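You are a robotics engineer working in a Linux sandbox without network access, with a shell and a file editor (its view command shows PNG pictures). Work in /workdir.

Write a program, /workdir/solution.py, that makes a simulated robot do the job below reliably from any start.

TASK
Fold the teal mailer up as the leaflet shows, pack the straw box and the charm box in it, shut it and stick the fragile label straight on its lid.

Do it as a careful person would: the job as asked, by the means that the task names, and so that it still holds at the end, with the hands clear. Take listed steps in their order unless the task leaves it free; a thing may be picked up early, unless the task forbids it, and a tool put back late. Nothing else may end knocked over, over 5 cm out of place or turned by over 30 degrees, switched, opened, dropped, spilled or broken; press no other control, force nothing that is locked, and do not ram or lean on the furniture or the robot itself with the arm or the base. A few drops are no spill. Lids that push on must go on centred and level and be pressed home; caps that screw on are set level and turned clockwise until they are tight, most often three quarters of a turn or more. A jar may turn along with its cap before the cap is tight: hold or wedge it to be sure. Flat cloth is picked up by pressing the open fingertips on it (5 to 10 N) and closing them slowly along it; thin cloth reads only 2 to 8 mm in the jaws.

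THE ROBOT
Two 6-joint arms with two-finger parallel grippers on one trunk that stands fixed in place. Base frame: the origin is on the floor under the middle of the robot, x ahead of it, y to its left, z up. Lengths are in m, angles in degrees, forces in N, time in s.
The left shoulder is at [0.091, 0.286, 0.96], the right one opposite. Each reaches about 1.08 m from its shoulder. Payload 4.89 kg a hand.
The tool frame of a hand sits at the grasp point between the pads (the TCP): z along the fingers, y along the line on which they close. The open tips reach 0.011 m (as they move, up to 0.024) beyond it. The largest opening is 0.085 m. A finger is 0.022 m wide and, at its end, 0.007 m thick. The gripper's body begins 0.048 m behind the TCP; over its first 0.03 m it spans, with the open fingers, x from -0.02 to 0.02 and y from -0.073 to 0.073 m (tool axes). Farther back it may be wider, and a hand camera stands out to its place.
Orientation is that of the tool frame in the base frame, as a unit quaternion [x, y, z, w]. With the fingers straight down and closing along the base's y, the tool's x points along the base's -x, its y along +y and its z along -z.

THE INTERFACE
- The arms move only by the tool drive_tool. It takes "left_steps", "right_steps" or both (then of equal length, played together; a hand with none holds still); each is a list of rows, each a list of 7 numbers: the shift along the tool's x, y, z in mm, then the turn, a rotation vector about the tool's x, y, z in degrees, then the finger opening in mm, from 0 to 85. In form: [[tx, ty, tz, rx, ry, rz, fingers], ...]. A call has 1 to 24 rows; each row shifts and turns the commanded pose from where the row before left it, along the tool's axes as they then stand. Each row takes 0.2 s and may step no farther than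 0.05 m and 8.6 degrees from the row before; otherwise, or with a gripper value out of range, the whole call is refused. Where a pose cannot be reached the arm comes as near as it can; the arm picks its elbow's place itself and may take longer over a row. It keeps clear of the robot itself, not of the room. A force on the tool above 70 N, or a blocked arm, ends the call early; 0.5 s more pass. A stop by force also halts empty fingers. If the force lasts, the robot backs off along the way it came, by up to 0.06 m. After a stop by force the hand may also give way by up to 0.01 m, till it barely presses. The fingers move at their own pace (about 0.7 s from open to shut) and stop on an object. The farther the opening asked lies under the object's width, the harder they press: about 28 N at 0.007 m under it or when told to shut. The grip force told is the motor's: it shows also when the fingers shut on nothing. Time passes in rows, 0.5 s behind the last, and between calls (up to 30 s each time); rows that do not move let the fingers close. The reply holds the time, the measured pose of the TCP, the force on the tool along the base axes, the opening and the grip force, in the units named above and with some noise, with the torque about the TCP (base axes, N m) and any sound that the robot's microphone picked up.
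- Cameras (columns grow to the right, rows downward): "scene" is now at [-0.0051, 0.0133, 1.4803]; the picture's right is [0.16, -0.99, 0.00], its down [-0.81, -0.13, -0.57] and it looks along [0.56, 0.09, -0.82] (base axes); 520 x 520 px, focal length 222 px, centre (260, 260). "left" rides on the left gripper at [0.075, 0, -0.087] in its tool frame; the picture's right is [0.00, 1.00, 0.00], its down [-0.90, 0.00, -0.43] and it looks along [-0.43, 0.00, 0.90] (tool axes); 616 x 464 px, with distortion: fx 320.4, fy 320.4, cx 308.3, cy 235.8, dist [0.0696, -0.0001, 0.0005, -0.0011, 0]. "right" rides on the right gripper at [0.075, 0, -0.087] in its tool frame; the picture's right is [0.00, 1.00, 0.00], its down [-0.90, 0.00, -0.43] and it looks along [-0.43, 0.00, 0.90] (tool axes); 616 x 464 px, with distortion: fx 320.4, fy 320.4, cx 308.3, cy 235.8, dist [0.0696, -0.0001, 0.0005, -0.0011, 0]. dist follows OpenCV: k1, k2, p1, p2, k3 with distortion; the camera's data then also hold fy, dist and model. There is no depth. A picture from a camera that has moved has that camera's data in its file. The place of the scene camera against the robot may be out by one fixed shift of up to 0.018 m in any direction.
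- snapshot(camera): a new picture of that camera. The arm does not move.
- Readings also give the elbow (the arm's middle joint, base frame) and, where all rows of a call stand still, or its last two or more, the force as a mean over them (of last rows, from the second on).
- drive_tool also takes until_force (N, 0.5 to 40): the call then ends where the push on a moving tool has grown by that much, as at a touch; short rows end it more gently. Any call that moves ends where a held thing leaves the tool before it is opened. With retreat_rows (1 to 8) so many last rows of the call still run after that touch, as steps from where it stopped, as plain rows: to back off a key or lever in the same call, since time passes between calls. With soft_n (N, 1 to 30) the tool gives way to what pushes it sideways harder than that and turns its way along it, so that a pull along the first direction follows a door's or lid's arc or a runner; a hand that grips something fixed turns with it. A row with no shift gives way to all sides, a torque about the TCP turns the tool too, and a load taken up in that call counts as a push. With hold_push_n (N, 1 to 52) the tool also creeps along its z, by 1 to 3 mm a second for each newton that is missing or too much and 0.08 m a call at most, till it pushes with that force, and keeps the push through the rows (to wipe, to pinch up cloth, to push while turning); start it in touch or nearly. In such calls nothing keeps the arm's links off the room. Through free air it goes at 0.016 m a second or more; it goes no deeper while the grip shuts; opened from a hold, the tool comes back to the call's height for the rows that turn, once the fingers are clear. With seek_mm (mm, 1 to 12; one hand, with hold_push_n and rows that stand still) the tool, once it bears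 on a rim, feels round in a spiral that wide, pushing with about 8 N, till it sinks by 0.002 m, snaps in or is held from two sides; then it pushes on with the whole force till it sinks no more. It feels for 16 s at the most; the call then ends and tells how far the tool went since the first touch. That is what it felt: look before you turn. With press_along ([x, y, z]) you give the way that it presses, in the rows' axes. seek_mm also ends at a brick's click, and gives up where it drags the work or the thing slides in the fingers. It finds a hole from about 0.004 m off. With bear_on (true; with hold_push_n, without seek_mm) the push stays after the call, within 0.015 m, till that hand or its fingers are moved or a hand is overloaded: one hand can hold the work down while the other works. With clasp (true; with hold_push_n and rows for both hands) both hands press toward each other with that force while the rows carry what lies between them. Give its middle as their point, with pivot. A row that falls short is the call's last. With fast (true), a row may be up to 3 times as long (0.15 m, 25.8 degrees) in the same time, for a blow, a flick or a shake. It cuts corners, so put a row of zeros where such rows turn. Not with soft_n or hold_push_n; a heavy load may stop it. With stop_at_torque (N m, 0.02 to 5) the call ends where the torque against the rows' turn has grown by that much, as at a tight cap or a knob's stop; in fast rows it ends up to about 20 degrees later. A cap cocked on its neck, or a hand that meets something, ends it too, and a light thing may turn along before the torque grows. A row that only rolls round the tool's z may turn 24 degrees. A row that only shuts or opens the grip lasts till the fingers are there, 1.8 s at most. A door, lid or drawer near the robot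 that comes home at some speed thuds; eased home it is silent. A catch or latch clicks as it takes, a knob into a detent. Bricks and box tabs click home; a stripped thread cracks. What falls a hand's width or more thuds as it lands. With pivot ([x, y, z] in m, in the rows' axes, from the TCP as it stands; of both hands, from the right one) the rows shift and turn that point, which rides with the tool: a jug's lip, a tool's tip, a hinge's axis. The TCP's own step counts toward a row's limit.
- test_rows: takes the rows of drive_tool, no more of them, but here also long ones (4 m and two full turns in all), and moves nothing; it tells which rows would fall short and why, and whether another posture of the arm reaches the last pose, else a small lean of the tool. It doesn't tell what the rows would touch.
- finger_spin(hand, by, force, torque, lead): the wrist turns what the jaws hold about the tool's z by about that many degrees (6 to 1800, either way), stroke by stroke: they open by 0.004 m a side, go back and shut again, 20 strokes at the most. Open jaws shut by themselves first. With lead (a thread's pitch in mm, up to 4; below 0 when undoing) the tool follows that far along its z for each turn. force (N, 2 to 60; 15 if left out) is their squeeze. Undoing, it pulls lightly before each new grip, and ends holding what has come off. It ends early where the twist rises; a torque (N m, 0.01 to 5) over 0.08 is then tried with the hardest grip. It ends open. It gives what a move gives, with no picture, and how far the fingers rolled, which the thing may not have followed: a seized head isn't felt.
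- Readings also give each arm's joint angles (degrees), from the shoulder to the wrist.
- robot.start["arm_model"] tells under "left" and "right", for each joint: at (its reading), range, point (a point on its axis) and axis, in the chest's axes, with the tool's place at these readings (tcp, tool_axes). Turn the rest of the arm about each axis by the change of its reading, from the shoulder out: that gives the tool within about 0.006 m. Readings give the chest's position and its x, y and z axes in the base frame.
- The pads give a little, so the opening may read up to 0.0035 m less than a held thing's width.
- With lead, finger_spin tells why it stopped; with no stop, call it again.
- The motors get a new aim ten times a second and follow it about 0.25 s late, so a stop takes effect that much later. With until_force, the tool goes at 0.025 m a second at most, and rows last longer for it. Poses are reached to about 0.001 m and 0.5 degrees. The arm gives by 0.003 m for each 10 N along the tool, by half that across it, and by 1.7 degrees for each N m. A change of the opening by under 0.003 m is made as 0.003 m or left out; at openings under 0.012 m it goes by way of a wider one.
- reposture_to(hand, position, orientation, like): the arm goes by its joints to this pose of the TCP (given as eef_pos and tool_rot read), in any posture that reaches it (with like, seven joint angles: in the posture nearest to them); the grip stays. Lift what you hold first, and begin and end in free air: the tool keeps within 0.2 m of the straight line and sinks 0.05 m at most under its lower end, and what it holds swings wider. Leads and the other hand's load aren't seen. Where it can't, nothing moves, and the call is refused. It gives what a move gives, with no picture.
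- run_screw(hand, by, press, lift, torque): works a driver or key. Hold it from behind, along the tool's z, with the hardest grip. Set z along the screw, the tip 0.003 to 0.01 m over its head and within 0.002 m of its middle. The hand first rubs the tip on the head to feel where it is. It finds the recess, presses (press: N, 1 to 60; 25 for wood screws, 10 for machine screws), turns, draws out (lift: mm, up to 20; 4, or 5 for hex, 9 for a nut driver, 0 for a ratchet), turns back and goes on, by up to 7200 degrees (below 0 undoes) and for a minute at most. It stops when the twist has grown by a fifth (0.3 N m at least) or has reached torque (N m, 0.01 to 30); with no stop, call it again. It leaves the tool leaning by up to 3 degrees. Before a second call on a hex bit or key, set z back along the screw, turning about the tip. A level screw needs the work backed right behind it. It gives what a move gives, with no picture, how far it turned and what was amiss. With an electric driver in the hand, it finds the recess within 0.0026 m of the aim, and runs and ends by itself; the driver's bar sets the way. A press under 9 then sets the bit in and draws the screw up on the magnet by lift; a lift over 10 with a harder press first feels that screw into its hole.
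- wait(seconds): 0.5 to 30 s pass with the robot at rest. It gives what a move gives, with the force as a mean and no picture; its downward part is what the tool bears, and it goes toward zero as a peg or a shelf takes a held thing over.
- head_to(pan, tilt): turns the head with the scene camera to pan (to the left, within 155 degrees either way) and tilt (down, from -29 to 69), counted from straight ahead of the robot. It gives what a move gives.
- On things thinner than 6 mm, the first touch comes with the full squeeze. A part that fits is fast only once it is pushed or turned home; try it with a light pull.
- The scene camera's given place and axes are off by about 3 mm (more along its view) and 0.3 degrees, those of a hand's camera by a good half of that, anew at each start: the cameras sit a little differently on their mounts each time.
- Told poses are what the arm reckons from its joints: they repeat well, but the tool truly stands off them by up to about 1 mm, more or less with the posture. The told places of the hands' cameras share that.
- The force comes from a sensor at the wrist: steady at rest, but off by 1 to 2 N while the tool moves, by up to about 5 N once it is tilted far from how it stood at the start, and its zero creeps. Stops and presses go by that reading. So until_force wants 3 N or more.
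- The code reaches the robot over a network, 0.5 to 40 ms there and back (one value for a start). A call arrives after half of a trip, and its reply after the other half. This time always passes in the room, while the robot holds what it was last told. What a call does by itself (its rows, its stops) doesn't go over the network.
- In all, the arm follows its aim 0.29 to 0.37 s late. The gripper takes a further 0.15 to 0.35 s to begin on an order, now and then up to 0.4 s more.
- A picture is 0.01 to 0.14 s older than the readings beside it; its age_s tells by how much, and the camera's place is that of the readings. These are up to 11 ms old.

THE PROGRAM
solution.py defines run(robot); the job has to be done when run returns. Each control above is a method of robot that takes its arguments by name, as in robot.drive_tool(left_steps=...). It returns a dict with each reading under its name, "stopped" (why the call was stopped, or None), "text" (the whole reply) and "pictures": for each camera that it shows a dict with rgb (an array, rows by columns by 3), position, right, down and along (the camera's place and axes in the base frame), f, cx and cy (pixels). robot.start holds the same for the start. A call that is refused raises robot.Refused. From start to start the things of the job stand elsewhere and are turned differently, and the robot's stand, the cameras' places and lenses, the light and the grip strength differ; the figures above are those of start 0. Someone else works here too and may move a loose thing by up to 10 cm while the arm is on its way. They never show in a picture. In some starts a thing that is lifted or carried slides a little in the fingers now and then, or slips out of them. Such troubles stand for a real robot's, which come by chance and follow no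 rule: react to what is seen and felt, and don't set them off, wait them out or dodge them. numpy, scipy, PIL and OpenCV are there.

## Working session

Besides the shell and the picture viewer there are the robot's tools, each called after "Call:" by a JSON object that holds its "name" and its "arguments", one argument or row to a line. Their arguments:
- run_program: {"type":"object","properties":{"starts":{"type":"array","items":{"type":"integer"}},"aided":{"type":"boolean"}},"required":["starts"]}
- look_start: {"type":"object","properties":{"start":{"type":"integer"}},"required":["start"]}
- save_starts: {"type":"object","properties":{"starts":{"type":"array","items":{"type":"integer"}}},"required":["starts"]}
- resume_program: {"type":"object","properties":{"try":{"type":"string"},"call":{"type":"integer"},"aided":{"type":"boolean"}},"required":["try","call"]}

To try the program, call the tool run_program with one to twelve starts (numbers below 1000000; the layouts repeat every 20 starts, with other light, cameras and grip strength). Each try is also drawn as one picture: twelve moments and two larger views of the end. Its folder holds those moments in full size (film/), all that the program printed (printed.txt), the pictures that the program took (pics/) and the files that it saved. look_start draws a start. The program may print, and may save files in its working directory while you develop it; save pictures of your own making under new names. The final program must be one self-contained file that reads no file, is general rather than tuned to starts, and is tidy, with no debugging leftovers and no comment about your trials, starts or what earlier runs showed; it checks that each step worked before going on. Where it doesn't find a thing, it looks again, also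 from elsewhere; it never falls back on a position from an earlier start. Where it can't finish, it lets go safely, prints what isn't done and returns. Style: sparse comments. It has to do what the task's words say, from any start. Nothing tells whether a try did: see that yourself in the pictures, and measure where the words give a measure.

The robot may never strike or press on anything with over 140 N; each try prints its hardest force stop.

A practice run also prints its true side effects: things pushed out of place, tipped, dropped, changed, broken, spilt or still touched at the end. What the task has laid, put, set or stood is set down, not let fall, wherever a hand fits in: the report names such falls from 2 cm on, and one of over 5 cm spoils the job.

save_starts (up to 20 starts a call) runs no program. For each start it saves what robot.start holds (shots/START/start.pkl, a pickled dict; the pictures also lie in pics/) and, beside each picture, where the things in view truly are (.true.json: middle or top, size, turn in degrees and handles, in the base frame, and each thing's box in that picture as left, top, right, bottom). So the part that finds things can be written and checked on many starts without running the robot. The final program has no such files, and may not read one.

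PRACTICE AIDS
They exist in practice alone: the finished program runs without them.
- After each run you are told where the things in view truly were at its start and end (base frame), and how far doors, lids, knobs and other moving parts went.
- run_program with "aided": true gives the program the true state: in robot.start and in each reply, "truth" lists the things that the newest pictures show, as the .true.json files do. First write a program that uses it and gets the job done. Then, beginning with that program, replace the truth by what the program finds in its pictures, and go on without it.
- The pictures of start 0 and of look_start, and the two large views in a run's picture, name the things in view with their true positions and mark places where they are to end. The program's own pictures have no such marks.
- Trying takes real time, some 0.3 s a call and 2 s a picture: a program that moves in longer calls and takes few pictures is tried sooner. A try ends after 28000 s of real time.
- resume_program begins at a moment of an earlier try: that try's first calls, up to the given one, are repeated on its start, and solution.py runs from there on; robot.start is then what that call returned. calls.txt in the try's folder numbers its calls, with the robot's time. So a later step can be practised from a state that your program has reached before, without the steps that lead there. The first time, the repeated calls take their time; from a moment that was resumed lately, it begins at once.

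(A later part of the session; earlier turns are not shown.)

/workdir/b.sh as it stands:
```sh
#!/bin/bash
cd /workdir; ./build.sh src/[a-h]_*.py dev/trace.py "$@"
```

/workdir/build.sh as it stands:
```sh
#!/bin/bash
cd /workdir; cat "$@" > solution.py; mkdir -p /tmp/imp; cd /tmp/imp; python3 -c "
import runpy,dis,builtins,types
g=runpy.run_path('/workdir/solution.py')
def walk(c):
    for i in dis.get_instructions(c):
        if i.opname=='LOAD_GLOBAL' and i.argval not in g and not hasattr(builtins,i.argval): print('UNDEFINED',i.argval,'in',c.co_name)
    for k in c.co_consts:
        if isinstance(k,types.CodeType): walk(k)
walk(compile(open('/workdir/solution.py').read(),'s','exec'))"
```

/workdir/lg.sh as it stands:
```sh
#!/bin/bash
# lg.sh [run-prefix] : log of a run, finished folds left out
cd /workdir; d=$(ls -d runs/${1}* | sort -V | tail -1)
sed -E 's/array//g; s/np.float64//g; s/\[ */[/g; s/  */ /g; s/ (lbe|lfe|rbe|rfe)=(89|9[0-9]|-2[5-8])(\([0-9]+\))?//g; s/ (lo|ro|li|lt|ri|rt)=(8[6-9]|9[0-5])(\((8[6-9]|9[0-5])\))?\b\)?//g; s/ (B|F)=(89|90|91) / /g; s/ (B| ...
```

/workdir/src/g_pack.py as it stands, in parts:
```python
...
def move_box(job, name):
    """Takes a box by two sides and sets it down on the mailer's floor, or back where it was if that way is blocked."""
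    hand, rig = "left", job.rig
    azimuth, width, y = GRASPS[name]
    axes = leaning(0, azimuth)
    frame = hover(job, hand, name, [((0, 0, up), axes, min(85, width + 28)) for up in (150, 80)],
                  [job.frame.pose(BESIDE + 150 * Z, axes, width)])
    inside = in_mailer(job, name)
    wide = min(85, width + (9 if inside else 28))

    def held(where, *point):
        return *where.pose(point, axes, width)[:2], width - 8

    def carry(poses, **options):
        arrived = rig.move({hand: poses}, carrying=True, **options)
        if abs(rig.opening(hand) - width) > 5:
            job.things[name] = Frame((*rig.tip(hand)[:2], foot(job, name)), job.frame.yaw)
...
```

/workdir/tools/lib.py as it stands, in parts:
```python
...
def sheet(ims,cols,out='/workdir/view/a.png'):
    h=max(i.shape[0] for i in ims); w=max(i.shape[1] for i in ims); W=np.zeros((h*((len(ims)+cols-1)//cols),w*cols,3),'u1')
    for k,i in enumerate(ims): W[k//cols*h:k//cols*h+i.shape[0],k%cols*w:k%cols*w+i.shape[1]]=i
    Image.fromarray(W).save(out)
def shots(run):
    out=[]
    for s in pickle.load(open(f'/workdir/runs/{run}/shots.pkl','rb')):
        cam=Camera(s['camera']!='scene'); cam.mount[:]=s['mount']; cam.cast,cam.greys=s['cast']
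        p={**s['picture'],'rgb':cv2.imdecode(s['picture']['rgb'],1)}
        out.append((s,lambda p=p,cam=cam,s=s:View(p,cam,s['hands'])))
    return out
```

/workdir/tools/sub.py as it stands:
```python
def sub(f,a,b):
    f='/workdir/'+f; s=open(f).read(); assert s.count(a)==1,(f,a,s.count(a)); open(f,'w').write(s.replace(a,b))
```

Call:
{"name": "resume_program", "arguments": {
  "try": "093_start109",
  "call": 308,
  "aided": true
}}

```text
start 109: the program ran to its end; ended at 687 s after 46 calls; force stops 0; side effects: none; picture: runs/098_start109/film.png
truly, at the start (base frame, m): teal mailer middle [0.671, 0.025, 0.741], turned -83.0 degrees; straw box middle [0.688, 0.37, 0.749], turned -77.0 degrees; teal mailer inside top [0.675, 0.026, 0.743], turned -83.0 degrees; charm box middle [0.789, 0.32, 0.75], turned -86.0 degrees; fragile label middle [0.742, -0.39, 0.815], turned -83.0 degrees; teal mailer right inner wall middle [0.696, -0.186, 0.741], turned to 0.0 degrees (shut 90.0, open 0.0); teal mailer right wall top middle [0.692, -0.151, 0.741], turned to 0.0 degrees (shut 90.0, open 0.0); teal mailer right outer wall middle [0.687, -0.115, 0.741], turned to 0.0 degrees (shut 90.0, open 0.0); teal mailer right front ear middle [0.59, -0.12, 0.741], turned to -0.0 degrees (shut 90.0, open 0.0); teal mailer left inner wall middle [0.646, 0.236, 0.741], turned to 0.0 degrees (shut 90.0, open 0.0); teal mailer left wall top middle [0.65, 0.201, 0.741], turned to 0.0 degrees (shut 90.0, open 0.0); teal mailer right back ear middle [0.784, -0.098, 0.741], turned to 0.0 degrees (shut 90.0, open 0.0); teal mailer left outer wall middle [0.655, 0.165, 0.741], turned to 0.0 degrees (shut 90.0, open 0.0); label feeder middle [0.78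, -0.386, 0.777], turned -83.0 degrees; teal mailer left front ear middle [0.558, 0.148, 0.741], turned to -0.0 degrees (shut 90.0, open 0.0); teal mailer left back ear middle [0.752, 0.17, 0.741], turned to 0.0 degrees (shut 90.0, open 0.0)
truly, at the end (base frame, m): fragile label middle [0.627, -0.028, 0.806], turned -88.0 degrees; teal mailer right wall top middle [0.63, -0.115, 0.806], turned to 93.0 degrees (shut 90.0, open 0.0); teal mailer left wall top middle [0.622, 0.096, 0.806], turned to 91.6 degrees (shut 90.0, open 0.0); teal mailer right outer wall middle [0.63, -0.118, 0.774], turned to 89.6 degrees (shut 90.0, open 0.0); teal mailer right lid wing middle [0.63, -0.103, 0.78], turned to 98.8 degrees (shut 90.0, open 0.0); teal mailer left outer wall middle [0.622, 0.099, 0.774], turned to 89.6 degrees (shut 90.0, open 0.0); teal mailer right inner wall middle [0.629, -0.111, 0.774], turned to 86.4 degrees (shut 90.0, open 0.0); teal mailer left lid wing middle [0.623, 0.084, 0.78], turned to 98.2 degrees (shut 90.0, open 0.0); teal mailer left inner wall middle [0.622, 0.092, 0.774], turned to 87.8 degrees (shut 90.0, open 0.0); teal mailer lid middle [0.627, -0.01, 0.804], turned to 91.5 degrees (shut 90.0, open 0.0); teal mailer front wall middle [0.559, -0.012, 0.774], turned to 89.4 degrees (shut 90.0, open 0.0); teal mailer tuck flap middle [0.562, -0.012, 0.773], turned to 88.1 degrees (shut 90.0, open 0.0); teal mailer back wall middle [0.692, -0.007, 0.774], turned to 90.5 degrees (shut 90.0, open 0.0); label feeder middle [0.78, -0.386, 0.777], turned -83.0 degrees
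truly, parts that move: teal mailer right inner wall turns from 90 (shut) to 0 (open) degrees: 0 at the start, 0 to 110.5 on the way, 86.4 at the end; teal mailer right wall top turns from 90 (shut) to 0 (open) degrees: 0 at the start, -0.3 to 98.8 on the way, 93 at the end; teal mailer right outer wall turns from 90 (shut) to 0 (open) degrees: 0 at the start, -0.1 to 90.6 on the way, 89.6 at the end; teal mailer right front ear turns from 90 (shut) to 0 (open) degrees: -0 at the start, -8.6 to 163.2 on the way, 89.6 at the end; teal mailer left inner wall turns from 90 (shut) to 0 (open) degrees: 0 at the start, 0 to 113.8 on the way, 87.8 at the end; teal mailer left wall top turns from 90 (shut) to 0 (open) degrees: 0 at the start, 0 to 98.8 on the way, 91.6 at the end; teal mailer right back ear turns from 90 (shut) to 0 (open) degrees: 0 at the start, -60.9 to 167.6 on the way, 89.6 at the end; teal mailer left outer wall turns from 90 (shut) to 0 (open) degrees: 0 at the start, 0 to 90.5 on the way, 89.6 at the end
```

```bash
cd /workdir; ./lg.sh 098 | cut -c1-130 | sed -n 10,45p; python3 - <<'E'
exec(open('/workdir/tools/lib.py').read())
S=[s for s,_ in shots('098_start109') if s['camera']=='right']
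ims=[cv2.resize(cv2.imdecode(s['picture']['rgb'],1)[170:370,210:410],None,fx=1.5,fy=1.5) for s in S[1:9]]
sheet(ims,4)
E
```

```text
#319 lay:1495 | l[-70 10 200][0 0 -1] w0.0/30 r[45 -37 74][0 1 0] w0.4/31 | [1 0 1] L=89 rw=99 T=91
#321 lay:1496 | l[8 0 70][0 -2 10] w0.0/29 r[45 -36 75][0 4 0] w0.4/31 | [1 1 1] lw=98 L=91 rw=99 T=89
#322 lay:1498 | l[8 0 70][0 -2 10] w0.0/29 r[45 -37 78][-1 1 0] w10.0/0 | [2 1 1] lw=98 L=91 rw=99 T=89
0 label [18.2 -0.7 73.5] -0.3 11
#324 lay:1498 | l[8 0 70][1 -2 10] w0.0/29 r[49 -37 78][-1 2 0] w10.0/0 | [2 1 1] lw=98 L=91 rw=99 T=89
4 label [19.2 0.3 72.5] -0.3 11
#326 lay:1498 | l[8 0 70][1 -2 10] w0.0/28 r[53 -37 78][-1 1 0] w10.0/0 | [2 1 1] lw=98 L=91 rw=99 T=89
8 label [19.2 0.3 71.5] -0.3 10
#328 lay:1498 | l[8 0 70][1 -2 10] w0.0/28 r[57 -37 78][-1 1 0] w10.0/0 | [2 1 1] lw=98 L=91 rw=99 T=89
12 label [19.2 0.3 70.5] -0.3 9
#330 lay:1498 | l[8 0 70][1 -2 10] w0.0/29 r[61 -38 78][-1 1 0] w10.0/0 | [2 1 1] lw=98 L=91 rw=99 T=89
16 label [20.2 0.2 68.5] -0.3 9
#332 lay:1498 | l[8 0 70][1 -2 10] w0.0/29 r[65 -38 78][-1 1 0] w10.0/0 | [2 1 1] lw=98 L=91 rw=99 T=89
20 label [20.2 0.2 68.5] -0.3 8
#334 lay:1498 | l[8 0 70][0 -2 10] w0.0/29 r[69 -37 78][-1 1 0] w10.0/0 | [2 1 1] lw=98 L=91 rw=99 T=89
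24 label [20.2 0.2 67.5] -0.3 7
#336 lay:1498 | l[8 0 70][0 -1 10] w0.0/29 r[73 -37 78][-1 1 0] w10.0/0 | [2 1 1] lw=98 L=91 rw=99 T=88
28 label [20.2 0.2 67.5] -0.3 6
#338 lay:1498 | l[8 0 70][1 -1 10] w0.0/29 r[77 -38 78][-1 1 0] w10.0/0 | [2 1 1] lw=98 L=91 rw=99 T=88
32 label [20.2 0.2 67.5] -0.3 5
#340 lay:1499 | l[8 0 70][1 -2 10] w0.0/29 r[97 -39 107][-1 1 0] w10.0/0 | [2 1 1] lw=98 L=91 rw=99 T=88
#341 lay:1500 | l[7 0 96][1 -1 -1] w0.0/30 r[204 -54 201][0 1 0] w0.0/31 | [1 1 1] lw=98 L=91 rw=99 T=88
#342 rub_down:1516 | l[20 0 70][1 1 1] w0.0/30 r[204 -54 200][0 2 0] w0.0/31 | [1 1 1] lw=98 L=91 rw=99 T=88
#343 rub_down:1518 | l[19 0 65][0 -1 9] w0.0/29 r[204 -54 200][0 2 0] w0.0/31 | [1 1 1] lw=98 L=91 rw=99 T=88
#347 rub_down:1522 | l[20 0 151][1 0 0] w0.0/30 r[204 -54 200][0 1 0] w0.0/31 | [2 1 1] L=92 rw=99 T=88
#348 label_on_lid:1526 | l[50 0 191][1 0 0] w0.0/30 r[204 -54 200][0 1 0] w0.0/31 | [2 1 1] L=92 rw=99 T=88
#350 park:667 | l[-204 -55 202][1 0 -1] w0.0/30 r[204 -54 200][0 1 0] w0.0/31 | [2 1 1] lw=98 rw=99
#351 wait | l[-204 -55 202][1 0 -1] w0.0/30 r[204 -54 200][0 1 0] w0.0/31 | [2 1 1] lw=98 rw=99
#351 RESYNC left [0.1 -0.9 1.8] 0.4
#351 RESYNC right [0.9 1. 0.3] 0.2
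#354 LOOK label_on_lid:1529 moved [0.5 0.8] -0.4 err [2 0 1] sup ['258/275', '45/57', '49/62'] 1.1s | lw=96(98) L=91(86)(93) rw=96
mounts [([5.3, 13.5, 1.1, -0.2, 0.1, 0. ]), ([0.6, 0.4, 1.6, 0. , 0. , 0.1]), ([-2.2, -0.4, -0.3, -0.1, -0.2, 0.1])]
```

View /workdir/view/a.png

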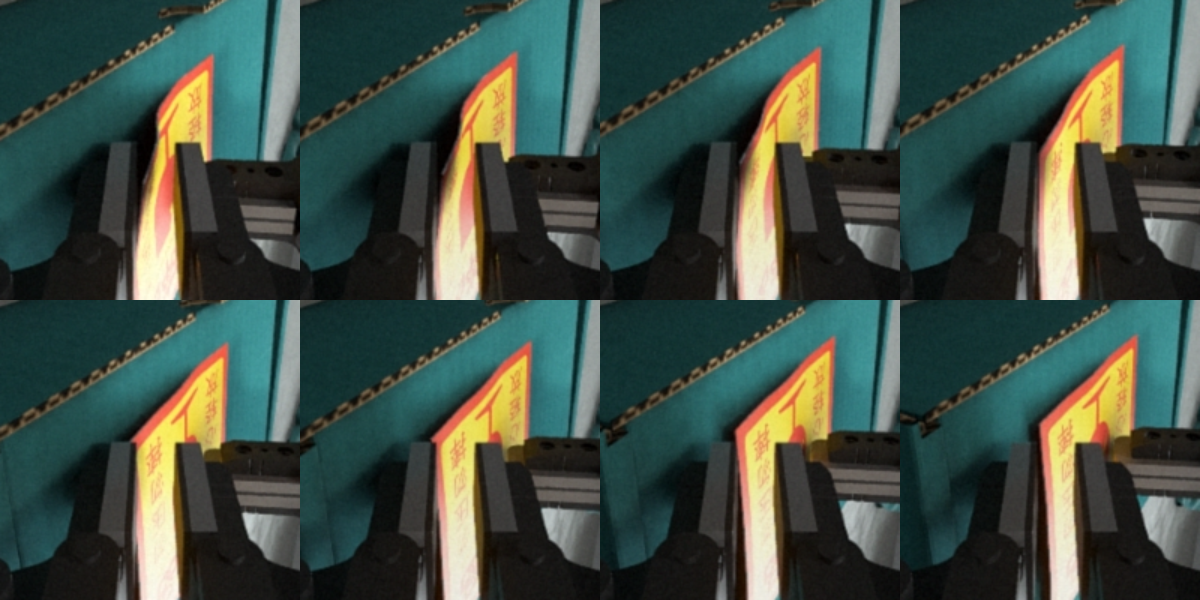

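```bash
cd /workdir; ./lg.sh 093_start105 | sed -n '/^#21[4-9] /,/^#25[0-9] .*LOOK/p' | grep -E "carry|SPOT|SEARCH|TROUBLE|>>" | cut -c1-170; echo; ./lg.sh 093_start112 | sed -n '/^#23[89] /,/^#28[0-9] .*LOOK/p' | grep -E "carry|SPOT|SEARCH|TROUBLE|>>" | cut -c1-170; echo; for d in runs/08[3-9]_* runs/093_* runs/07[7-8]_*; do [ -f $d/log.txt ] && grep -H -A40 "is not in the jaws" $d/log.txt | grep -m1 SEARCH | sed -E 's/array//g; s/  */ /g' | cut -c1-190; done
```

```text
#217 SPOT straw box (([-361.5, 75.4, 0. ]), 6.1) true (([-360.5, 75.3, 9. ]), 6.4, 0)
#220 carry:1368 | l[-362 76 7][0 0 -1] w37.2/0 r[205 -54 200][-1 0 -2] w0.0/28 | [1 0 1]
#220 TROUBLE Failed('the straw box is not in the jaws') ['move_box', 'carry']
#240 SEARCH straw box [-274.7 96.4 9. ] 6.4 [0. 0.] true (([-273.5, 95.6, 9. ]), 6.4, 0)
#242 SPOT straw box (([-275. , 96.3, 0. ]), 6.5) true (([-273.5, 95.6, 9. ]), 6.4, 0)
#245 carry:1368 | l[-275 96 7][0 0 -1] w44.9/37 r[205 -55 199][-1 1 -1] w0.0/28 | [1 0 1]
#246 carry:1368 | l[0 -11 84][0 -1 -2] w44.9/37 r[205 -55 199][-1 1 -2] w0.0/28 | [1 0 1]
#247 carry:1368 | l[0 -8 10][-1 0 0] w44.9/36 r[205 -55 199][-1 1 -2] w0.0/27 | [1 0 1]

#239 SPOT straw box (([-0.9, 36.8, 0. ]), 0.6) true (([0.2, 35.3, 11.9]), 0.1, 0)
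#241 SPOT charm box (([-366.3, 164.9, 0. ]), 1.9) true (([-366. , 165. , 9.9]), 2.1, 0)
#244 carry:1368 | l[-366 164 6][0 0 0] w61.9/0 r[206 -53 200][0 2 -1] w0.0/25 | [0 -2 1] 1 t0
#244 TROUBLE Failed('the charm box is not in the jaws') ['move_box', 'carry']
#264 SEARCH charm box [-344.4 226.3 10. ] 6.9 [0. 0.] true (([-345.7, 225.8, 9.9]), 7.5, 0)
#266 SPOT charm box (([-345.3, 226.3, 0. ]), 7.4) true (([-345.7, 225.8, 9.9]), 7.5, 0)
#269 carry:1368 | l[-344 226 8][0 1 0] w69.2/23 r[205 -56 200][-1 2 -1] w0.0/25 | [0 0 1] 1 t0
#270 carry:1368 | l[1 -20 86][0 1 -1] w69.2/24 r[205 -56 200][-1 2 -1] w0.0/25 | [0 0 1] 1 t0
#271 carry:1368 STOPPED | l[1 -16 15][1 0 1] w69.2/24 r[205 -56 200][-1 1 -1] w0.0/25 | [0 0 1] 1 t0
#278 SPOT charm box (([0.2, -17.2, 0. ]), 0.8) true (([1.6, -19.6, 12.9]), 1.2, 0)

runs/086_start78/log.txt-#268 SEARCH charm box [-360.2 196.3 10. ] -1.7 [0. 0.] true (([-359.3, 194.7, 9.7]), -1.9, 0)
runs/087_start86/log.txt-#256 SEARCH straw box [-285.2 31.6 9. ] -4.5 [0. 0.] true (([-286. , 33.4, 9. ]), -4.6, 0)
runs/093_start105/log.txt-#240 SEARCH straw box [-274.7 96.4 9. ] 6.4 [0. 0.] true (([-273.5, 95.6, 9. ]), 6.4, 0)
runs/093_start112/log.txt-#264 SEARCH charm box [-344.4 226.3 10. ] 6.9 [0. 0.] true (([-345.7, 225.8, 9.9]), 7.5, 0)
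```

```bash
cd /workdir; sed -n '/^THINGS/,$p' src/c_sight.py
```

```text
THINGS = {"straw box": (greens, (150, 45, 18)), "charm box": (purples, (70, 50, 20)), "label": (oranges, (90, 90, 0))}
FEEDER_TOP = 75
FEEDER = corners((-60, 60), (-21, 97), (0,))


def block(name):
    return corners((-0.5, 0.5), (-0.5, 0.5), (0, 1)) * THINGS[name][1]


def patches(masks):
    for mask in masks:
        mask = cv2.morphologyEx(mask.astype(np.uint8), cv2.MORPH_OPEN, np.ones((3, 3)))
        numbers, _ = ndimage.label(cv2.dilate(mask, np.ones((5, 5))))
        for number in np.flatnonzero(np.bincount(numbers[mask > 0]) > 40):
            yield np.argwhere((numbers == number) & (mask > 0))[:, ::-1]


def matched(sights, shape, start):
    """The shape's frame that fits its patch in each view, and the misfit (under 1 is a match).

    With one view the shape only slides and turns from `start`; with more it also rises and tilts."""
    ways = np.array([(cos(a), sin(a)) for a in range(0, 360, 6)]).T
    extents = np.concatenate([(pixels @ ways).max(0) + 0.4 for _, pixels in sights])

    def placed(change):
        x, y, yaw, z, *tilt = np.pad(change, (0, 6 - len(change)))
        return Frame(start.origin + (x, y, z), start.yaw + yaw, start.tilt + tilt)

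    def misses(change):
        points = placed(change).world(shape)
        return np.concatenate([(view.project(points) @ ways).max(0) for view, _ in sights]) - extents

    fit = least_squares(misses, np.zeros(3 if len(sights) == 1 else 6), loss="soft_l1", max_nfev=40)
    frame, (view, pixels) = placed(fit.x), sights[0]
    area = cv2.contourArea(cv2.convexHull(view.project(frame.world(shape)).astype(np.float32)))
    return frame, np.abs(fit.fun).mean() / (1.2 + np.sqrt(area) / 50) + (len(pixels) < 0.4 * area)


def best_match(matches):
    frame, misfit = min(matches, key=lambda match: match[1], default=(None, 1))
    return frame if misfit < 1 else None


def candidates(view, name, foot):
    """Patches of about the thing's colour and size, each with a rough frame."""
    colours, size = THINGS[name]
    for pixels in patches(colours(view)):
        centre, (across, along), angle = cv2.minAreaRect(view.onto(pixels, foot + size[2])[:, :2].astype(np.float32))
        if 0.6 < max(across, along) / size[0] < 1.6 and view.sample(view.clear, pixels[None, :30000]).mean() > 0.8:
            yaw = wrap(angle + 90 * (along > across) + 90, 90 if size[0] == size[1] else 180) - 90
            yield pixels, Frame((*centre, foot), yaw)


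def locate(view, name, foot):
    """The frame of a thing that lies flat with its foot at that height, or None if the view does not show it whole."""
    return best_match(matched([(view, pixels)], block(name), rough) for pixels, rough in candidates(view, name, foot))


def triangulate(views, name, near):
    """The frame of a thing that may lie tilted or on top of something, from two views."""
    first, second = ([(pixels, rough) for pixels, rough in candidates(view, name, near[2])
                      if np.linalg.norm(rough.origin - near) < 70] for view in views)
    return best_match(matched(list(zip(views, (pixels, other))), block(name), Frame(rough.origin, rough.yaw, tilt))
                      for pixels, rough in first for other, _ in second for tilt in ((0, 20), (0, -20)))


def table_edge(view, frame):
    """How far ahead of the robot the table begins: the first long, straight step in brightness before the mailer."""
    xs, ys = frame.origin[0] - np.arange(0.0, 400), frame.origin[1] + np.arange(-450, 451, 10)
    height = frame.origin[2]
    light = np.log(view.plan(view.rgb.sum(2), xs, ys, height) + 30)
    bare = view.plan(view.clear * (1 - cv2.dilate(view.teal, np.ones((5, 5)))), xs, ys, height) > 0.99
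    slopes = np.ma.array(ndimage.gaussian_filter1d(light, 2, 0, order=1), mask=~bare)
    strength = np.abs(np.ma.median(slopes, 1).filled(0)) * (bare.sum(1) > 12)
    peaks = np.flatnonzero((strength == ndimage.maximum_filter1d(strength, 11)) & (strength > 0.55 * strength.max()))
    return xs[peaks[0]] if len(peaks) else None
```

```bash
cd /workdir; for d in runs/07[1-9]_* runs/08[0-9]_* runs/09[23]_*; do [ -f $d/log.txt ] && ./lg.sh ${d#runs/} | grep -B1 -E "TROUBLE.*(box|held thing)" | grep -v TROUBLE | grep -v '^--' | sed "s|^|${d#runs/} |" | cut -c1-110; done; echo; python3 - <<'E'
import glob,re
# where the boxes were first seen inside the mailer, true pose
for d in sorted(glob.glob('/workdir/runs/08[3-7]_*')+glob.glob('/workdir/runs/093_*')):
    try: L=open(d+'/log.txt').read().replace('array','').replace('np.float64','')
    except: continue
    out=[]
    for name in ('straw','charm'):
        for m in re.finditer(r'SPOT %s box .* true \(\(\[(.*?)\]\), \(?(-?[\d.]+)\)?, (\S+)\)'%name,L):
            p=[float(x) for x in m.group(1).split(',')]
            if abs(p[0])<100:
                exp=(0,-7) if name=='straw' else (0,-18)
                if abs(p[0]-exp[0])>3.5 or abs(p[1]-exp[1])>4 or abs(float(m.group(2)))>2.5: out.append((name,p,m.group(2),m.group(3)))
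                break
    if out: print(d[14:],out)
E
```

```text
078_start56 #240 carry:1275 | l[-340 128 6][0 0 0] w62.4/0 r[207 -55 199][1 0 2] w0.0/30 | [1 -2 1] ri=85
080_start59 #304 SPOT charm box None true (([-214.1, -28. , 9.9]), 1.6, 0)
080_start59 #342 search:1251 | l[-194 21 150][-1 0 0] w73.6/0 r[205 -55 199][1 -1 0] w0.0/20 | [1 -1 1]
080_start59 #365 SPOT charm box None true (([-214.1, -28. , 9.9]), 1.6, 0)
080_start59 #403 search:1251 | l[-193 20 150][0 0 0] w73.2/0 r[205 -55 200][1 0 0] w0.0/21 | [1 -1 1]
082_start59 #334 search:1281 | l[-206 -55 199][-1 1 0] w0.0/22 r[204 -54 200][2 -1 0] w0.0/21 | [0 -1 1]
082_start59 #355 search:1281 | l[-205 -54 200][-1 0 0] w0.0/23 r[204 -55 200][1 0 0] w0.0/21 | [0 -1 1]
083_start64 #240 carry:1312 STOPPED | l[-146 -27 86][0 1 0] w61.6/0 r[206 -57 199][1 0 0] w0.0/32 | [2 -1 1]
083_start64 #262 search:1281 | l[-205 -54 200][0 0 1] w0.0/35 r[204 -54 201][0 0 0] w0.0/32 | [1 0 1]
086_start74 #259 lower:1349 | l[-321 144 110][1 0 0] w78.1/0 r[206 -56 200][-1 0 -1] w0.0/24 | [146 -62 0] 30 
086_start74 #286 carry:1337 STOPPED | l[-73 78 68][0 -1 1] w69.2/19 r[54 -25 200][-1 0 -1] w0.0/24 | [-17 27 1
086_start74 #313 search:1306 | l[-204 -56 202][1 1 0] w0.0/26 r[226 -76 200][-1 0 -1] w0.0/24 | [0 -1 0] -1 t0
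086_start76 #221 move_box:1353 STOPPED | l[-353 55 13][-2 1 2] w73.3/0 r[205 -55 200][-1 1 1] w0.0/30 | [1 -1 
086_start78 #248 carry:1337 | l[-360 153 6][0 0 0] w62.0/0 r[204 -60 198][1 0 1] w0.0/27 | [2 -2 1]
087_start86 #237 carry:1337 STOPPED | l[-216 -24 46][-1 -1 0] w36.3/0 r[206 -55 200][0 0 -2] w0.0/28 | [0 0 1]
093_start105 #220 carry:1368 | l[-362 76 7][0 0 -1] w37.2/0 r[205 -54 200][-1 0 -2] w0.0/28 | [1 0 1]
093_start112 #244 carry:1368 | l[-366 164 6][0 0 0] w61.9/0 r[206 -53 200][0 2 -1] w0.0/25 | [0 -2 1] 1 t0
```

```bash
cd /workdir; python3 - <<'E'
exec(open('tools/sub.py').read())
sub('src/g_pack.py','''    wide = min(85, width + (9 if inside else 28))''','''    wide = width + (9 if inside else 15)''')
E
./b.sh
```

```text
(no output)
```

Call:
{"name": "run_program", "arguments": {
  "starts": [113,114,116,117,118,119,120,121,122,123,124,125],
  "aided": true
}}

```text
start 113: the program ran to its end; ended at 743 s after 364 calls; force stops 0; side effects: none; picture: runs/099_start113/film.png
truly, at the start (base frame, m): teal mailer middle [0.644, -0.022, 0.741], turned -159.0 degrees; straw box middle [0.623, 0.331, 0.749], turned -102.0 degrees; teal mailer inside top [0.646, -0.026, 0.743], turned -159.0 degrees; charm box middle [0.733, 0.28, 0.75], turned -75.0 degrees; fragile label middle [0.693, -0.417, 0.815], turned -81.0 degrees; teal mailer right lid wing middle [0.6, -0.25, 0.741], turned to 0.0 degrees (shut 90.0, open 0.0); teal mailer right back ear middle [0.552, -0.161, 0.741], turned to 0.0 degrees (shut 90.0, open 0.0); teal mailer lid middle [0.713, -0.206, 0.741], turned to 0.0 degrees (shut 90.0, open 0.0); teal mailer back wall middle [0.679, -0.115, 0.741], turned to -0.0 degrees (shut 90.0, open 0.0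); teal mailer tuck flap middle [0.746, -0.294, 0.741], turned to -0.0 degrees (shut 90.0, open 0.0); label feeder middle [0.73, -0.411, 0.777], turned -81.0 degrees; teal mailer right outer wall middle [0.512, -0.072, 0.741], turned to -0.0 degrees (shut 90.0, open 0.0); teal mailer right wall top middle [0.479, -0.085, 0.741], turned to -0.0 degrees (shut 90.0, open 0.0); teal mailer right inner wall middle [0.446, -0.097, 0.741], turned to -0.0 degrees (shut 90.0, open 0.0); teal mailer left lid wing middle [0.828, -0.165, 0.741], turned to 0.0 degrees (shut 90.0, open 0.0); teal mailer left back ear middle [0.805, -0.066, 0.741], turned to 0.0 degrees (shut 90.0, open 0.0)
truly, at the end (base frame, m): fragile label middle [0.596, -0.062, 0.806], turned -93.0 degrees; teal mailer right wall top middle [0.592, -0.149, 0.806], turned to 94.0 degrees (shut 90.0, open 0.0); teal mailer left wall top middle [0.597, 0.061, 0.806], turned to 92.5 degrees (shut 90.0, open 0.0); teal mailer right outer wall middle [0.592, -0.153, 0.774], turned to 89.6 degrees (shut 90.0, open 0.0); teal mailer left outer wall middle [0.597, 0.064, 0.774], turned to 89.6 degrees (shut 90.0, open 0.0); teal mailer right lid wing middle [0.593, -0.137, 0.78], turned to 100.2 degrees (shut 90.0, open 0.0); teal mailer right inner wall middle [0.592, -0.146, 0.774], turned to 85.4 degrees (shut 90.0, open 0.0); teal mailer left lid wing middle [0.597, 0.049, 0.78], turned to 98.4 degrees (shut 90.0, open 0.0); teal mailer left inner wall middle [0.597, 0.057, 0.774], turned to 86.9 degrees (shut 90.0, open 0.0); teal mailer lid middle [0.596, -0.044, 0.804], turned to 91.5 degrees (shut 90.0, open 0.0); teal mailer front wall middle [0.528, -0.043, 0.774], turned to 89.4 degrees (shut 90.0,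 open 0.0); teal mailer tuck flap middle [0.531, -0.043, 0.773], turned to 88.1 degrees (shut 90.0, open 0.0); teal mailer back wall middle [0.661, -0.046, 0.774], turned to 90.6 degrees (shut 90.0, open 0.0); label feeder middle [0.73, -0.411, 0.777], turned -81.0 degrees
truly, parts that move: teal mailer right lid wing turns from 90 (shut) to 0 (open) degrees: 0 at the start, 0 to 170.1 on the way, 100.2 at the end; teal mailer right back ear turns from 90 (shut) to 0 (open) degrees: 0 at the start, -59.9 to 167.7 on the way, 89.6 at the end; teal mailer lid turns from 90 (shut) to 0 (open) degrees: 0 at the start, -2 to 91.5 on the way, 91.5 at the end; teal mailer back wall turns from 90 (shut) to 0 (open) degrees: -0 at the start, -0 to 156.8 on the way, 90.6 at the end; teal mailer tuck flap turns from 90 (shut) to 0 (open) degrees: -0 at the start, -0 to 115 on the way, 88.1 at the end; teal mailer right outer wall turns from 90 (shut) to 0 (open) degrees: -0 at the start, -0 to 90.6 on the way, 89.6 at the end; teal mailer right wall top turns from 90 (shut) to 0 (open) degrees: -0 at the start, -0.3 to 99 on the way, 94 at the end; teal mailer right inner wall turns from 90 (shut) to 0 (open) degrees: -0 at the start, -0 to 107.1 on the way, 85.4 at the end

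start 114: the program ran to its end; ended at 687 s after 331 calls; force stops 0; side effects: none; picture: runs/099_start114/film.png
truly, at the start (base frame, m): teal mailer middle [0.705, -0.139, 0.741], turned -112.0 degrees; straw box middle [0.66, 0.268, 0.749], turned -96.0 degrees; teal mailer inside top [0.709, -0.14, 0.743], turned -112.0 degrees; charm box middle [0.789, 0.21, 0.75], turned -66.0 degrees; fragile label middle [0.694, -0.461, 0.815], turned -101.0 degrees; label feeder middle [0.732, -0.468, 0.777], turned -101.0 degrees; teal mailer right inner wall middle [0.625, -0.335, 0.741], turned to 0.0 degrees (shut 90.0, open 0.0); teal mailer right wall top middle [0.639, -0.302, 0.741], turned to 0.0 degrees (shut 90.0, open 0.0); teal mailer right outer wall middle [0.652, -0.269, 0.741], turned to 0.0 degrees (shut 90.0, open 0.0); teal mailer right back ear middle [0.745, -0.3, 0.741], turned to 0.0 degrees (shut 90.0, open 0.0); teal mailer right front ear middle [0.564, -0.227, 0.741], turned to -0.0 degrees (shut 90.0, open 0.0); teal mailer right lid wing middle [0.843, -0.326, 0.741], turned to 0.0 degrees (shut 90.0, open 0.0); teal mailer left front ear middle [0.666, 0.023, 0.741], turned to -0.0 degrees (shut 90.0, open 0.0); teal mailer back wall middle [0.797, -0.176, 0.741], turned to -0.0 degrees (shut 90.0, open 0.0); teal mailer left inner wall middle [0.785, 0.058, 0.741], turned to 0.0 degrees (shut 90.0, open 0.0); teal mailer left wall top middle [0.772, 0.025, 0.741], turned to 0.0 degrees (shut 90.0, open 0.0)
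truly, at the end (base frame, m): fragile label middle [0.615, -0.117, 0.806], turned -93.0 degrees; teal mailer right wall top middle [0.614, -0.203, 0.806], turned to 93.5 degrees (shut 90.0, open 0.0); teal mailer left wall top middle [0.62, 0.007, 0.807], turned to 89.0 degrees (shut 90.0, open 0.0); teal mailer right outer wall middle [0.614, -0.206, 0.774], turned to 89.6 degrees (shut 90.0, open 0.0); teal mailer left outer wall middle [0.62, 0.011, 0.774], turned to 89.6 degrees (shut 90.0, open 0.0); teal mailer right lid wing middle [0.615, -0.19, 0.78], turned to 100.4 degrees (shut 90.0, open 0.0); teal mailer right inner wall middle [0.614, -0.199, 0.774], turned to 85.8 degrees (shut 90.0, open 0.0); teal mailer left lid wing middle [0.62, -0.004, 0.78], turned to 98.5 degrees (shut 90.0, open 0.0); teal mailer left inner wall middle [0.62, 0.004, 0.775], turned to 90.4 degrees (shut 90.0, open 0.0); teal mailer lid middle [0.618, -0.098, 0.804], turned to 91.5 degrees (shut 90.0, open 0.0); teal mailer front wall middle [0.55, -0.096, 0.774], turned to 89.4 degrees (shut 90.0, open 0.0); teal mailer tuck flap middle [0.553, -0.096, 0.773], turned to 88.1 degrees (shut 90.0, open 0.0); label feeder middle [0.732, -0.468, 0.777], turned -101.0 degrees; teal mailer back wall middle [0.683, -0.1, 0.774], turned to 90.6 degrees (shut 90.0, open 0.0)
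truly, parts that move: teal mailer right inner wall turns from 90 (shut) to 0 (open) degrees: 0 at the start, 0 to 109.9 on the way, 85.8 at the end; teal mailer right wall top turns from 90 (shut) to 0 (open) degrees: 0 at the start, -0.3 to 97.8 on the way, 93.5 at the end; teal mailer right outer wall turns from 90 (shut) to 0 (open) degrees: 0 at the start, -0.1 to 90.6 on the way, 89.6 at the end; teal mailer right back ear turns from 90 (shut) to 0 (open) degrees: 0 at the start, -59.8 to 168 on the way, 89.6 at the end; teal mailer right front ear turns from 90 (shut) to 0 (open) degrees: -0 at the start, -9.5 to 163.9 on the way, 89.6 at the end; teal mailer right lid wing turns from 90 (shut) to 0 (open) degrees: 0 at the start, 0 to 170.4 on the way, 100.4 at the end; teal mailer left front ear turns from 90 (shut) to 0 (open) degrees: -0 at the start, -9.5 to 166.5 on the way, 89.6 at the end; teal mailer back wall turns from 90 (shut) to 0 (open) degrees: -0 at the start, -0 to 156.7 on the way, 90.6 at the end

start 116: the program ran to its end; ended at 698 s after 335 calls; force stops 0; side effects: none; picture: runs/099_start116/film.png
truly, at the start (base frame, m): teal mailer middle [0.697, -0.058, 0.741], turned -110.0 degrees; straw box middle [0.688, 0.284, 0.749], turned -93.0 degrees; teal mailer inside top [0.7, -0.059, 0.743], turned -110.0 degrees; charm box middle [0.76, 0.261, 0.75], turned -96.0 degrees; fragile label middle [0.714, -0.431, 0.815], turned -93.0 degrees; teal mailer right inner wall middle [0.624, -0.257, 0.741], turned to 0.0 degrees (shut 90.0, open 0.0); teal mailer right wall top middle [0.636, -0.224, 0.741], turned to 0.0 degrees (shut 90.0, open 0.0); teal mailer left front ear middle [0.651, 0.102, 0.741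], turned to -0.0 degrees (shut 90.0, open 0.0); teal mailer right outer wall middle [0.649, -0.19, 0.741], turned to 0.0 degrees (shut 90.0, open 0.0); teal mailer right front ear middle [0.559, -0.151, 0.741], turned to -0.0 degrees (shut 90.0, open 0.0); teal mailer left inner wall middle [0.769, 0.142, 0.741], turned to 0.0 degrees (shut 90.0, open 0.0); teal mailer left wall top middle [0.757, 0.108, 0.741], turned to 0.0 degrees (shut 90.0, open 0.0); teal mailer right back ear middle [0.743, -0.218, 0.741], turned to 0.0 degrees (shut 90.0, open 0.0); teal mailer left outer wall middle [0.744, 0.075, 0.741], turned to 0.0 degrees (shut 90.0, open 0.0); label feeder middle [0.752, -0.433, 0.777], turned -93.0 degrees; teal mailer front wall middle [0.604, -0.024, 0.741], turned to 0.0 degrees (shut 90.0, open 0.0)
truly, at the end (base frame, m): fragile label middle [0.624, -0.089, 0.806], turned -91.0 degrees; teal mailer left wall top middle [0.625, 0.034, 0.806], turned to 92.3 degrees (shut 90.0, open 0.0); teal mailer right wall top middle [0.622, -0.176, 0.806], turned to 92.7 degrees (shut 90.0, open 0.0); teal mailer left outer wall middle [0.625, 0.037, 0.774], turned to 89.6 degrees (shut 90.0, open 0.0); teal mailer right outer wall middle [0.622, -0.18, 0.774], turned to 89.6 degrees (shut 90.0, open 0.0); teal mailer left lid wing middle [0.626, 0.022, 0.78], turned to 98.6 degrees (shut 90.0, open 0.0); teal mailer left inner wall middle [0.625, 0.03, 0.774], turned to 87.0 degrees (shut 90.0, open 0.0); teal mailer right lid wing middle [0.623, -0.164, 0.78], turned to 98.6 degrees (shut 90.0, open 0.0); teal mailer right inner wall middle [0.622, -0.172, 0.774], turned to 86.7 degrees (shut 90.0, open 0.0); teal mailer lid middle [0.625, -0.071,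 0.804], turned to 91.5 degrees (shut 90.0, open 0.0); teal mailer front wall middle [0.557, -0.07, 0.774], turned to 89.6 degrees (shut 90.0, open 0.0); teal mailer tuck flap middle [0.56, -0.07, 0.773], turned to 88.1 degrees (shut 90.0, open 0.0); label feeder middle [0.752, -0.433, 0.777], turned -93.0 degrees; teal mailer back wall middle [0.69, -0.072, 0.774], turned to 90.6 degrees (shut 90.0, open 0.0)
truly, parts that move: teal mailer right inner wall turns from 90 (shut) to 0 (open) degrees: 0 at the start, 0 to 110.2 on the way, 86.7 at the end; teal mailer right wall top turns from 90 (shut) to 0 (open) degrees: 0 at the start, -0.2 to 98.2 on the way, 92.7 at the end; teal mailer left front ear turns from 90 (shut) to 0 (open) degrees: -0 at the start, -9.7 to 165.2 on the way, 89.6 at the end; teal mailer right outer wall turns from 90 (shut) to 0 (open) degrees: 0 at the start, -0.1 to 90.5 on the way, 89.6 at the end; teal mailer right front ear turns from 90 (shut) to 0 (open) degrees: -0 at the start, -9.7 to 164.1 on the way, 89.6 at the end; teal mailer left inner wall turns from 90 (shut) to 0 (open) degrees: 0 at the start, 0 to 109 on the way, 87 at the end; teal mailer left wall top turns from 90 (shut) to 0 (open) degrees: 0 at the start, 0 to 98.7 on the way, 92.3 at the end; teal mailer right back ear turns from 90 (shut) to 0 (open) degrees: 0 at the start, -57.2 to 166.7 on the way, 89.6 at the end

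start 117: the program ran to its end; ended at 711 s after 349 calls; force stops 0; side effects: none; picture: runs/099_start117/film.png
truly, at the start (base frame, m): teal mailer middle [0.769, -0.003, 0.741], turned -23.0 degrees; straw box middle [0.727, 0.433, 0.749], turned -87.0 degrees; teal mailer inside top [0.771, 0.0, 0.743], turned -23.0 degrees; charm box middle [0.849, 0.391, 0.75], turned -115.0 degrees; fragile label middle [0.756, -0.328, 0.815], turned -83.0 degrees; teal mailer left front ear middle [0.607, -0.04, 0.741], turned to -0.0 degrees (shut 90.0, open 0.0); teal mailer front wall middle [0.73, -0.094, 0.741], turned to 0.0 degrees (shut 90.0, open 0.0); teal mailer left lid wing middle [0.736, 0.226, 0.741], turned to 0.0 degrees (shut 90.0, open 0.0); teal mailer left outer wall middle [0.64, 0.052, 0.741], turned to -0.0 degrees (shut 90.0, open 0.0); teal mailer left wall top middle [0.607, 0.067, 0.741], turned to 0.0 degrees (shut 90.0, open 0.0); teal mailer left back ear middle [0.684, 0.14, 0.741], turned to 0.0 degrees (shut 90.0, open 0.0); label feeder middle [0.793, -0.324, 0.777], turned -83.0 degrees; teal mailer left inner wall middle [0.574, 0.08, 0.741], turned to -0.0 degrees (shut 90.0, open 0.0); teal mailer right front ear middle [0.855, -0.146, 0.741], turned to -0.0 degrees (shut 90.0, open 0.0); teal mailer lid middle [0.847, 0.177, 0.741], turned to 0.0 degrees (shut 90.0, open 0.0); teal mailer tuck flap middle [0.884, 0.264, 0.741], turned to -0.0 degrees (shut 90.0, open 0.0)
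truly, at the end (base frame, m): fragile label middle [0.66, 0.039, 0.806], turned -87.0 degrees; teal mailer right wall top middle [0.666, -0.048, 0.806], turned to 92.5 degrees (shut 90.0, open 0.0); teal mailer left wall top middle [0.654, 0.162, 0.806], turned to 92.2 degrees (shut 90.0, open 0.0); teal mailer right outer wall middle [0.666, -0.052, 0.774], turned to 89.6 degrees (shut 90.0, open 0.0); teal mailer right lid wing middle [0.666, -0.036, 0.78], turned to 99.0 degrees (shut 90.0, open 0.0); teal mailer left outer wall middle [0.653, 0.165, 0.774], turned to 89.6 degrees (shut 90.0, open 0.0); teal mailer right inner wall middle [0.666, -0.045, 0.774], turned to 86.8 degrees (shut 90.0, open 0.0); teal mailer left lid wing middle [0.655, 0.15, 0.78], turned to 97.2 degrees (shut 90.0, open 0.0); teal mailer left inner wall middle [0.654, 0.158, 0.774], turned to 87.2 degrees (shut 90.0, open 0.0); teal mailer lid middle [0.661, 0.057, 0.804], turned to 91.5 degrees (shut 90.0, open 0.0); teal mailer front wall middle [0.593, 0.053, 0.774], turned to 89.4 degrees (shut 90.0, open 0.0); teal mailer tuck flap middle [0.596, 0.053, 0.773], turned to 88.1 degrees (shut 90.0, open 0.0); teal mailer back wall middle [0.726, 0.06, 0.774], turned to 90.6 degrees (shut 90.0, open 0.0); label feeder middle [0.793, -0.324, 0.777], turned -83.0 degrees
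truly, parts that move: teal mailer left front ear turns from 90 (shut) to 0 (open) degrees: -0 at the start, -6.4 to 164.5 on the way, 89.6 at the end; teal mailer front wall turns from 90 (shut) to 0 (open) degrees: 0 at the start, 0 to 138 on the way, 89.4 at the end; teal mailer left lid wing turns from 90 (shut) to 0 (open) degrees: 0 at the start, 0 to 167.3 on the way, 97.2 at the end; teal mailer left outer wall turns from 90 (shut) to 0 (open) degrees: -0 at the start, -0.1 to 90.5 on the way, 89.6 at the end; teal mailer left wall top turns from 90 (shut) to 0 (open) degrees: 0 at the start, 0 to 98.6 on the way, 92.2 at the end; teal mailer left back ear turns from 90 (shut) to 0 (open) degrees: 0 at the start, -58.4 to 164.9 on the way, 89.6 at the end; teal mailer left inner wall turns from 90 (shut) to 0 (open) degrees: -0 at the start, -0 to 111.7 on the way, 87.2 at the end; teal mailer right front ear turns from 90 (shut) to 0 (open) degrees: -0 at the start, -6.4 to 162.5 on the way, 89.6 at the end

start 118: the program ran to its end; ended at 689 s after 332 calls; force stops 0; side effects: none; picture: runs/099_start118/film.png
truly, at the start (base frame, m): teal mailer middle [0.67, -0.127, 0.741], turned -109.0 degrees; straw box middle [0.665, 0.253, 0.749], turned -73.0 degrees; teal mailer inside top [0.673, -0.128, 0.743], turned -109.0 degrees; charm box middle [0.771, 0.263, 0.75], turned -84.0 degrees; fragile label middle [0.726, -0.495, 0.815], turned -64.0 degrees; teal mailer right inner wall middle [0.6, -0.327, 0.741], turned to 0.0 degrees (shut 90.0, open 0.0); teal mailer right wall top middle [0.612, -0.294, 0.741], turned to 0.0 degrees (shut 90.0, open 0.0); teal mailer right outer wall middle [0.624, -0.26, 0.741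], turned to 0.0 degrees (shut 90.0, open 0.0); label feeder middle [0.76, -0.478, 0.777], turned -64.0 degrees; teal mailer right back ear middle [0.718, -0.286, 0.741], turned to 0.0 degrees (shut 90.0, open 0.0); teal mailer right front ear middle [0.533, -0.223, 0.741], turned to -0.0 degrees (shut 90.0, open 0.0); teal mailer left inner wall middle [0.739, 0.074, 0.741], turned to 0.0 degrees (shut 90.0, open 0.0); teal mailer left front ear middle [0.621, 0.033, 0.741], turned to -0.0 degrees (shut 90.0, open 0.0); teal mailer left wall top middle [0.727, 0.04, 0.741], turned to 0.0 degrees (shut 90.0, open 0.0); teal mailer right lid wing middle [0.817, -0.306, 0.741], turned to 0.0 degrees (shut 90.0, open 0.0); teal mailer left outer wall middle [0.716, 0.006, 0.741], turned to 0.0 degrees (shut 90.0, open 0.0)
truly, at the end (base frame, m): fragile label middle [0.62, -0.113, 0.806], turned -93.0 degrees; teal mailer right wall top middle [0.617, -0.199, 0.806], turned to 93.4 degrees (shut 90.0, open 0.0); teal mailer left wall top middle [0.623, 0.011, 0.806], turned to 92.9 degrees (shut 90.0, open 0.0); teal mailer right outer wall middle [0.617, -0.202, 0.774], turned to 89.6 degrees (shut 90.0, open 0.0); teal mailer left outer wall middle [0.623, 0.015, 0.774], turned to 89.6 degrees (shut 90.0, open 0.0); teal mailer right lid wing middle [0.618, -0.187, 0.78], turned to 98.6 degrees (shut 90.0, open 0.0); teal mailer right inner wall middle [0.617, -0.195, 0.774], turned to 85.9 degrees (shut 90.0, open 0.0); teal mailer left lid wing middle [0.623, -0.001, 0.78], turned to 99.0 degrees (shut 90.0, open 0.0); teal mailer left inner wall middle [0.622, 0.008, 0.774], turned to 86.5 degrees (shut 90.0, open 0.0); teal mailer lid middle [0.621, -0.094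, 0.804], turned to 91.5 degrees (shut 90.0, open 0.0); teal mailer front wall middle [0.553, -0.092, 0.774], turned to 89.4 degrees (shut 90.0, open 0.0); teal mailer tuck flap middle [0.556, -0.092, 0.773], turned to 88.1 degrees (shut 90.0, open 0.0); teal mailer back wall middle [0.686, -0.095, 0.774], turned to 90.6 degrees (shut 90.0, open 0.0); label feeder middle [0.76, -0.478, 0.777], turned -64.0 degrees
truly, parts that move: teal mailer right inner wall turns from 90 (shut) to 0 (open) degrees: 0 at the start, 0 to 109.9 on the way, 85.9 at the end; teal mailer right wall top turns from 90 (shut) to 0 (open) degrees: 0 at the start, -0.2 to 99 on the way, 93.4 at the end; teal mailer right outer wall turns from 90 (shut) to 0 (open) degrees: 0 at the start, -0.1 to 90.6 on the way, 89.6 at the end; teal mailer right back ear turns from 90 (shut) to 0 (open) degrees: 0 at the start, -60.3 to 165.8 on the way, 89.6 at the end; teal mailer right front ear turns from 90 (shut) to 0 (open) degrees: -0 at the start, -7.9 to 165.3 on the way, 89.6 at the end; teal mailer left inner wall turns from 90 (shut) to 0 (open) degrees: 0 at the start, 0 to 110.1 on the way, 86.5 at the end; teal mailer left front ear turns from 90 (shut) to 0 (open) degrees: -0 at the start, -7.9 to 163.1 on the way, 89.6 at the end; teal mailer left wall top turns from 90 (shut) to 0 (open) degrees: 0 at the start, 0 to 98 on the way, 92.9 at the end

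start 119: the program ran to its end; ended at 717 s after 338 calls; force stops 0; side effects: none; picture: runs/099_start119/film.png
truly, at the start (base frame, m): teal mailer middle [0.719, -0.037, 0.741], turned -127.0 degrees; straw box middle [0.637, 0.347, 0.749], turned -74.0 degrees; teal mailer inside top [0.723, -0.039, 0.743], turned -127.0 degrees; charm box middle [0.744, 0.37, 0.75], turned -95.0 degrees; fragile label middle [0.692, -0.36, 0.815], turned -106.0 degrees; teal mailer right inner wall middle [0.591, -0.205, 0.741], turned to 0.0 degrees (shut 90.0, open 0.0); teal t-shirt middle [0.853, 0.539, 0.772], its own corners (two of the hem, then the upper outer ends) [[0.774, 0.535, 0.741], [0.846, 0.543, 0.741], [0.902, 0.441, 0.741], [0.798, 0.616, 0.741]], the middle of its top edge [0.937, 0.516, 0.745], 20% lying open; teal mailer right wall top middle [0.612, -0.177, 0.741], turned to 0.0 degrees (shut 90.0, open 0.0); teal mailer right front ear middle [0.56, -0.085, 0.741], turned to -0.0 degrees (shut 90.0, open 0.0); teal mailer right outer wall middle [0.634, -0.149, 0.741], turned to 0.0 degrees (shut 90.0, open 0.0); teal mailer left front ear middle [0.724, 0.13, 0.741], turned to -0.0 degrees (shut 90.0, open 0.0); teal mailer right back ear middle [0.715, -0.203, 0.741], turned to 0.0 degrees (shut 90.0, open 0.0); label feeder middle [0.728, -0.37, 0.777], turned -106.0 degrees; teal mailer front wall middle [0.641, 0.023, 0.741], turned to 0.0 degrees (shut 90.0, open 0.0); teal mailer left inner wall middle [0.848, 0.132, 0.741], turned to 0.0 degrees (shut 90.0, open 0.0); teal mailer left wall top middle [0.827, 0.104, 0.741], turned to 0.0 degrees (shut 90.0, open 0.0)
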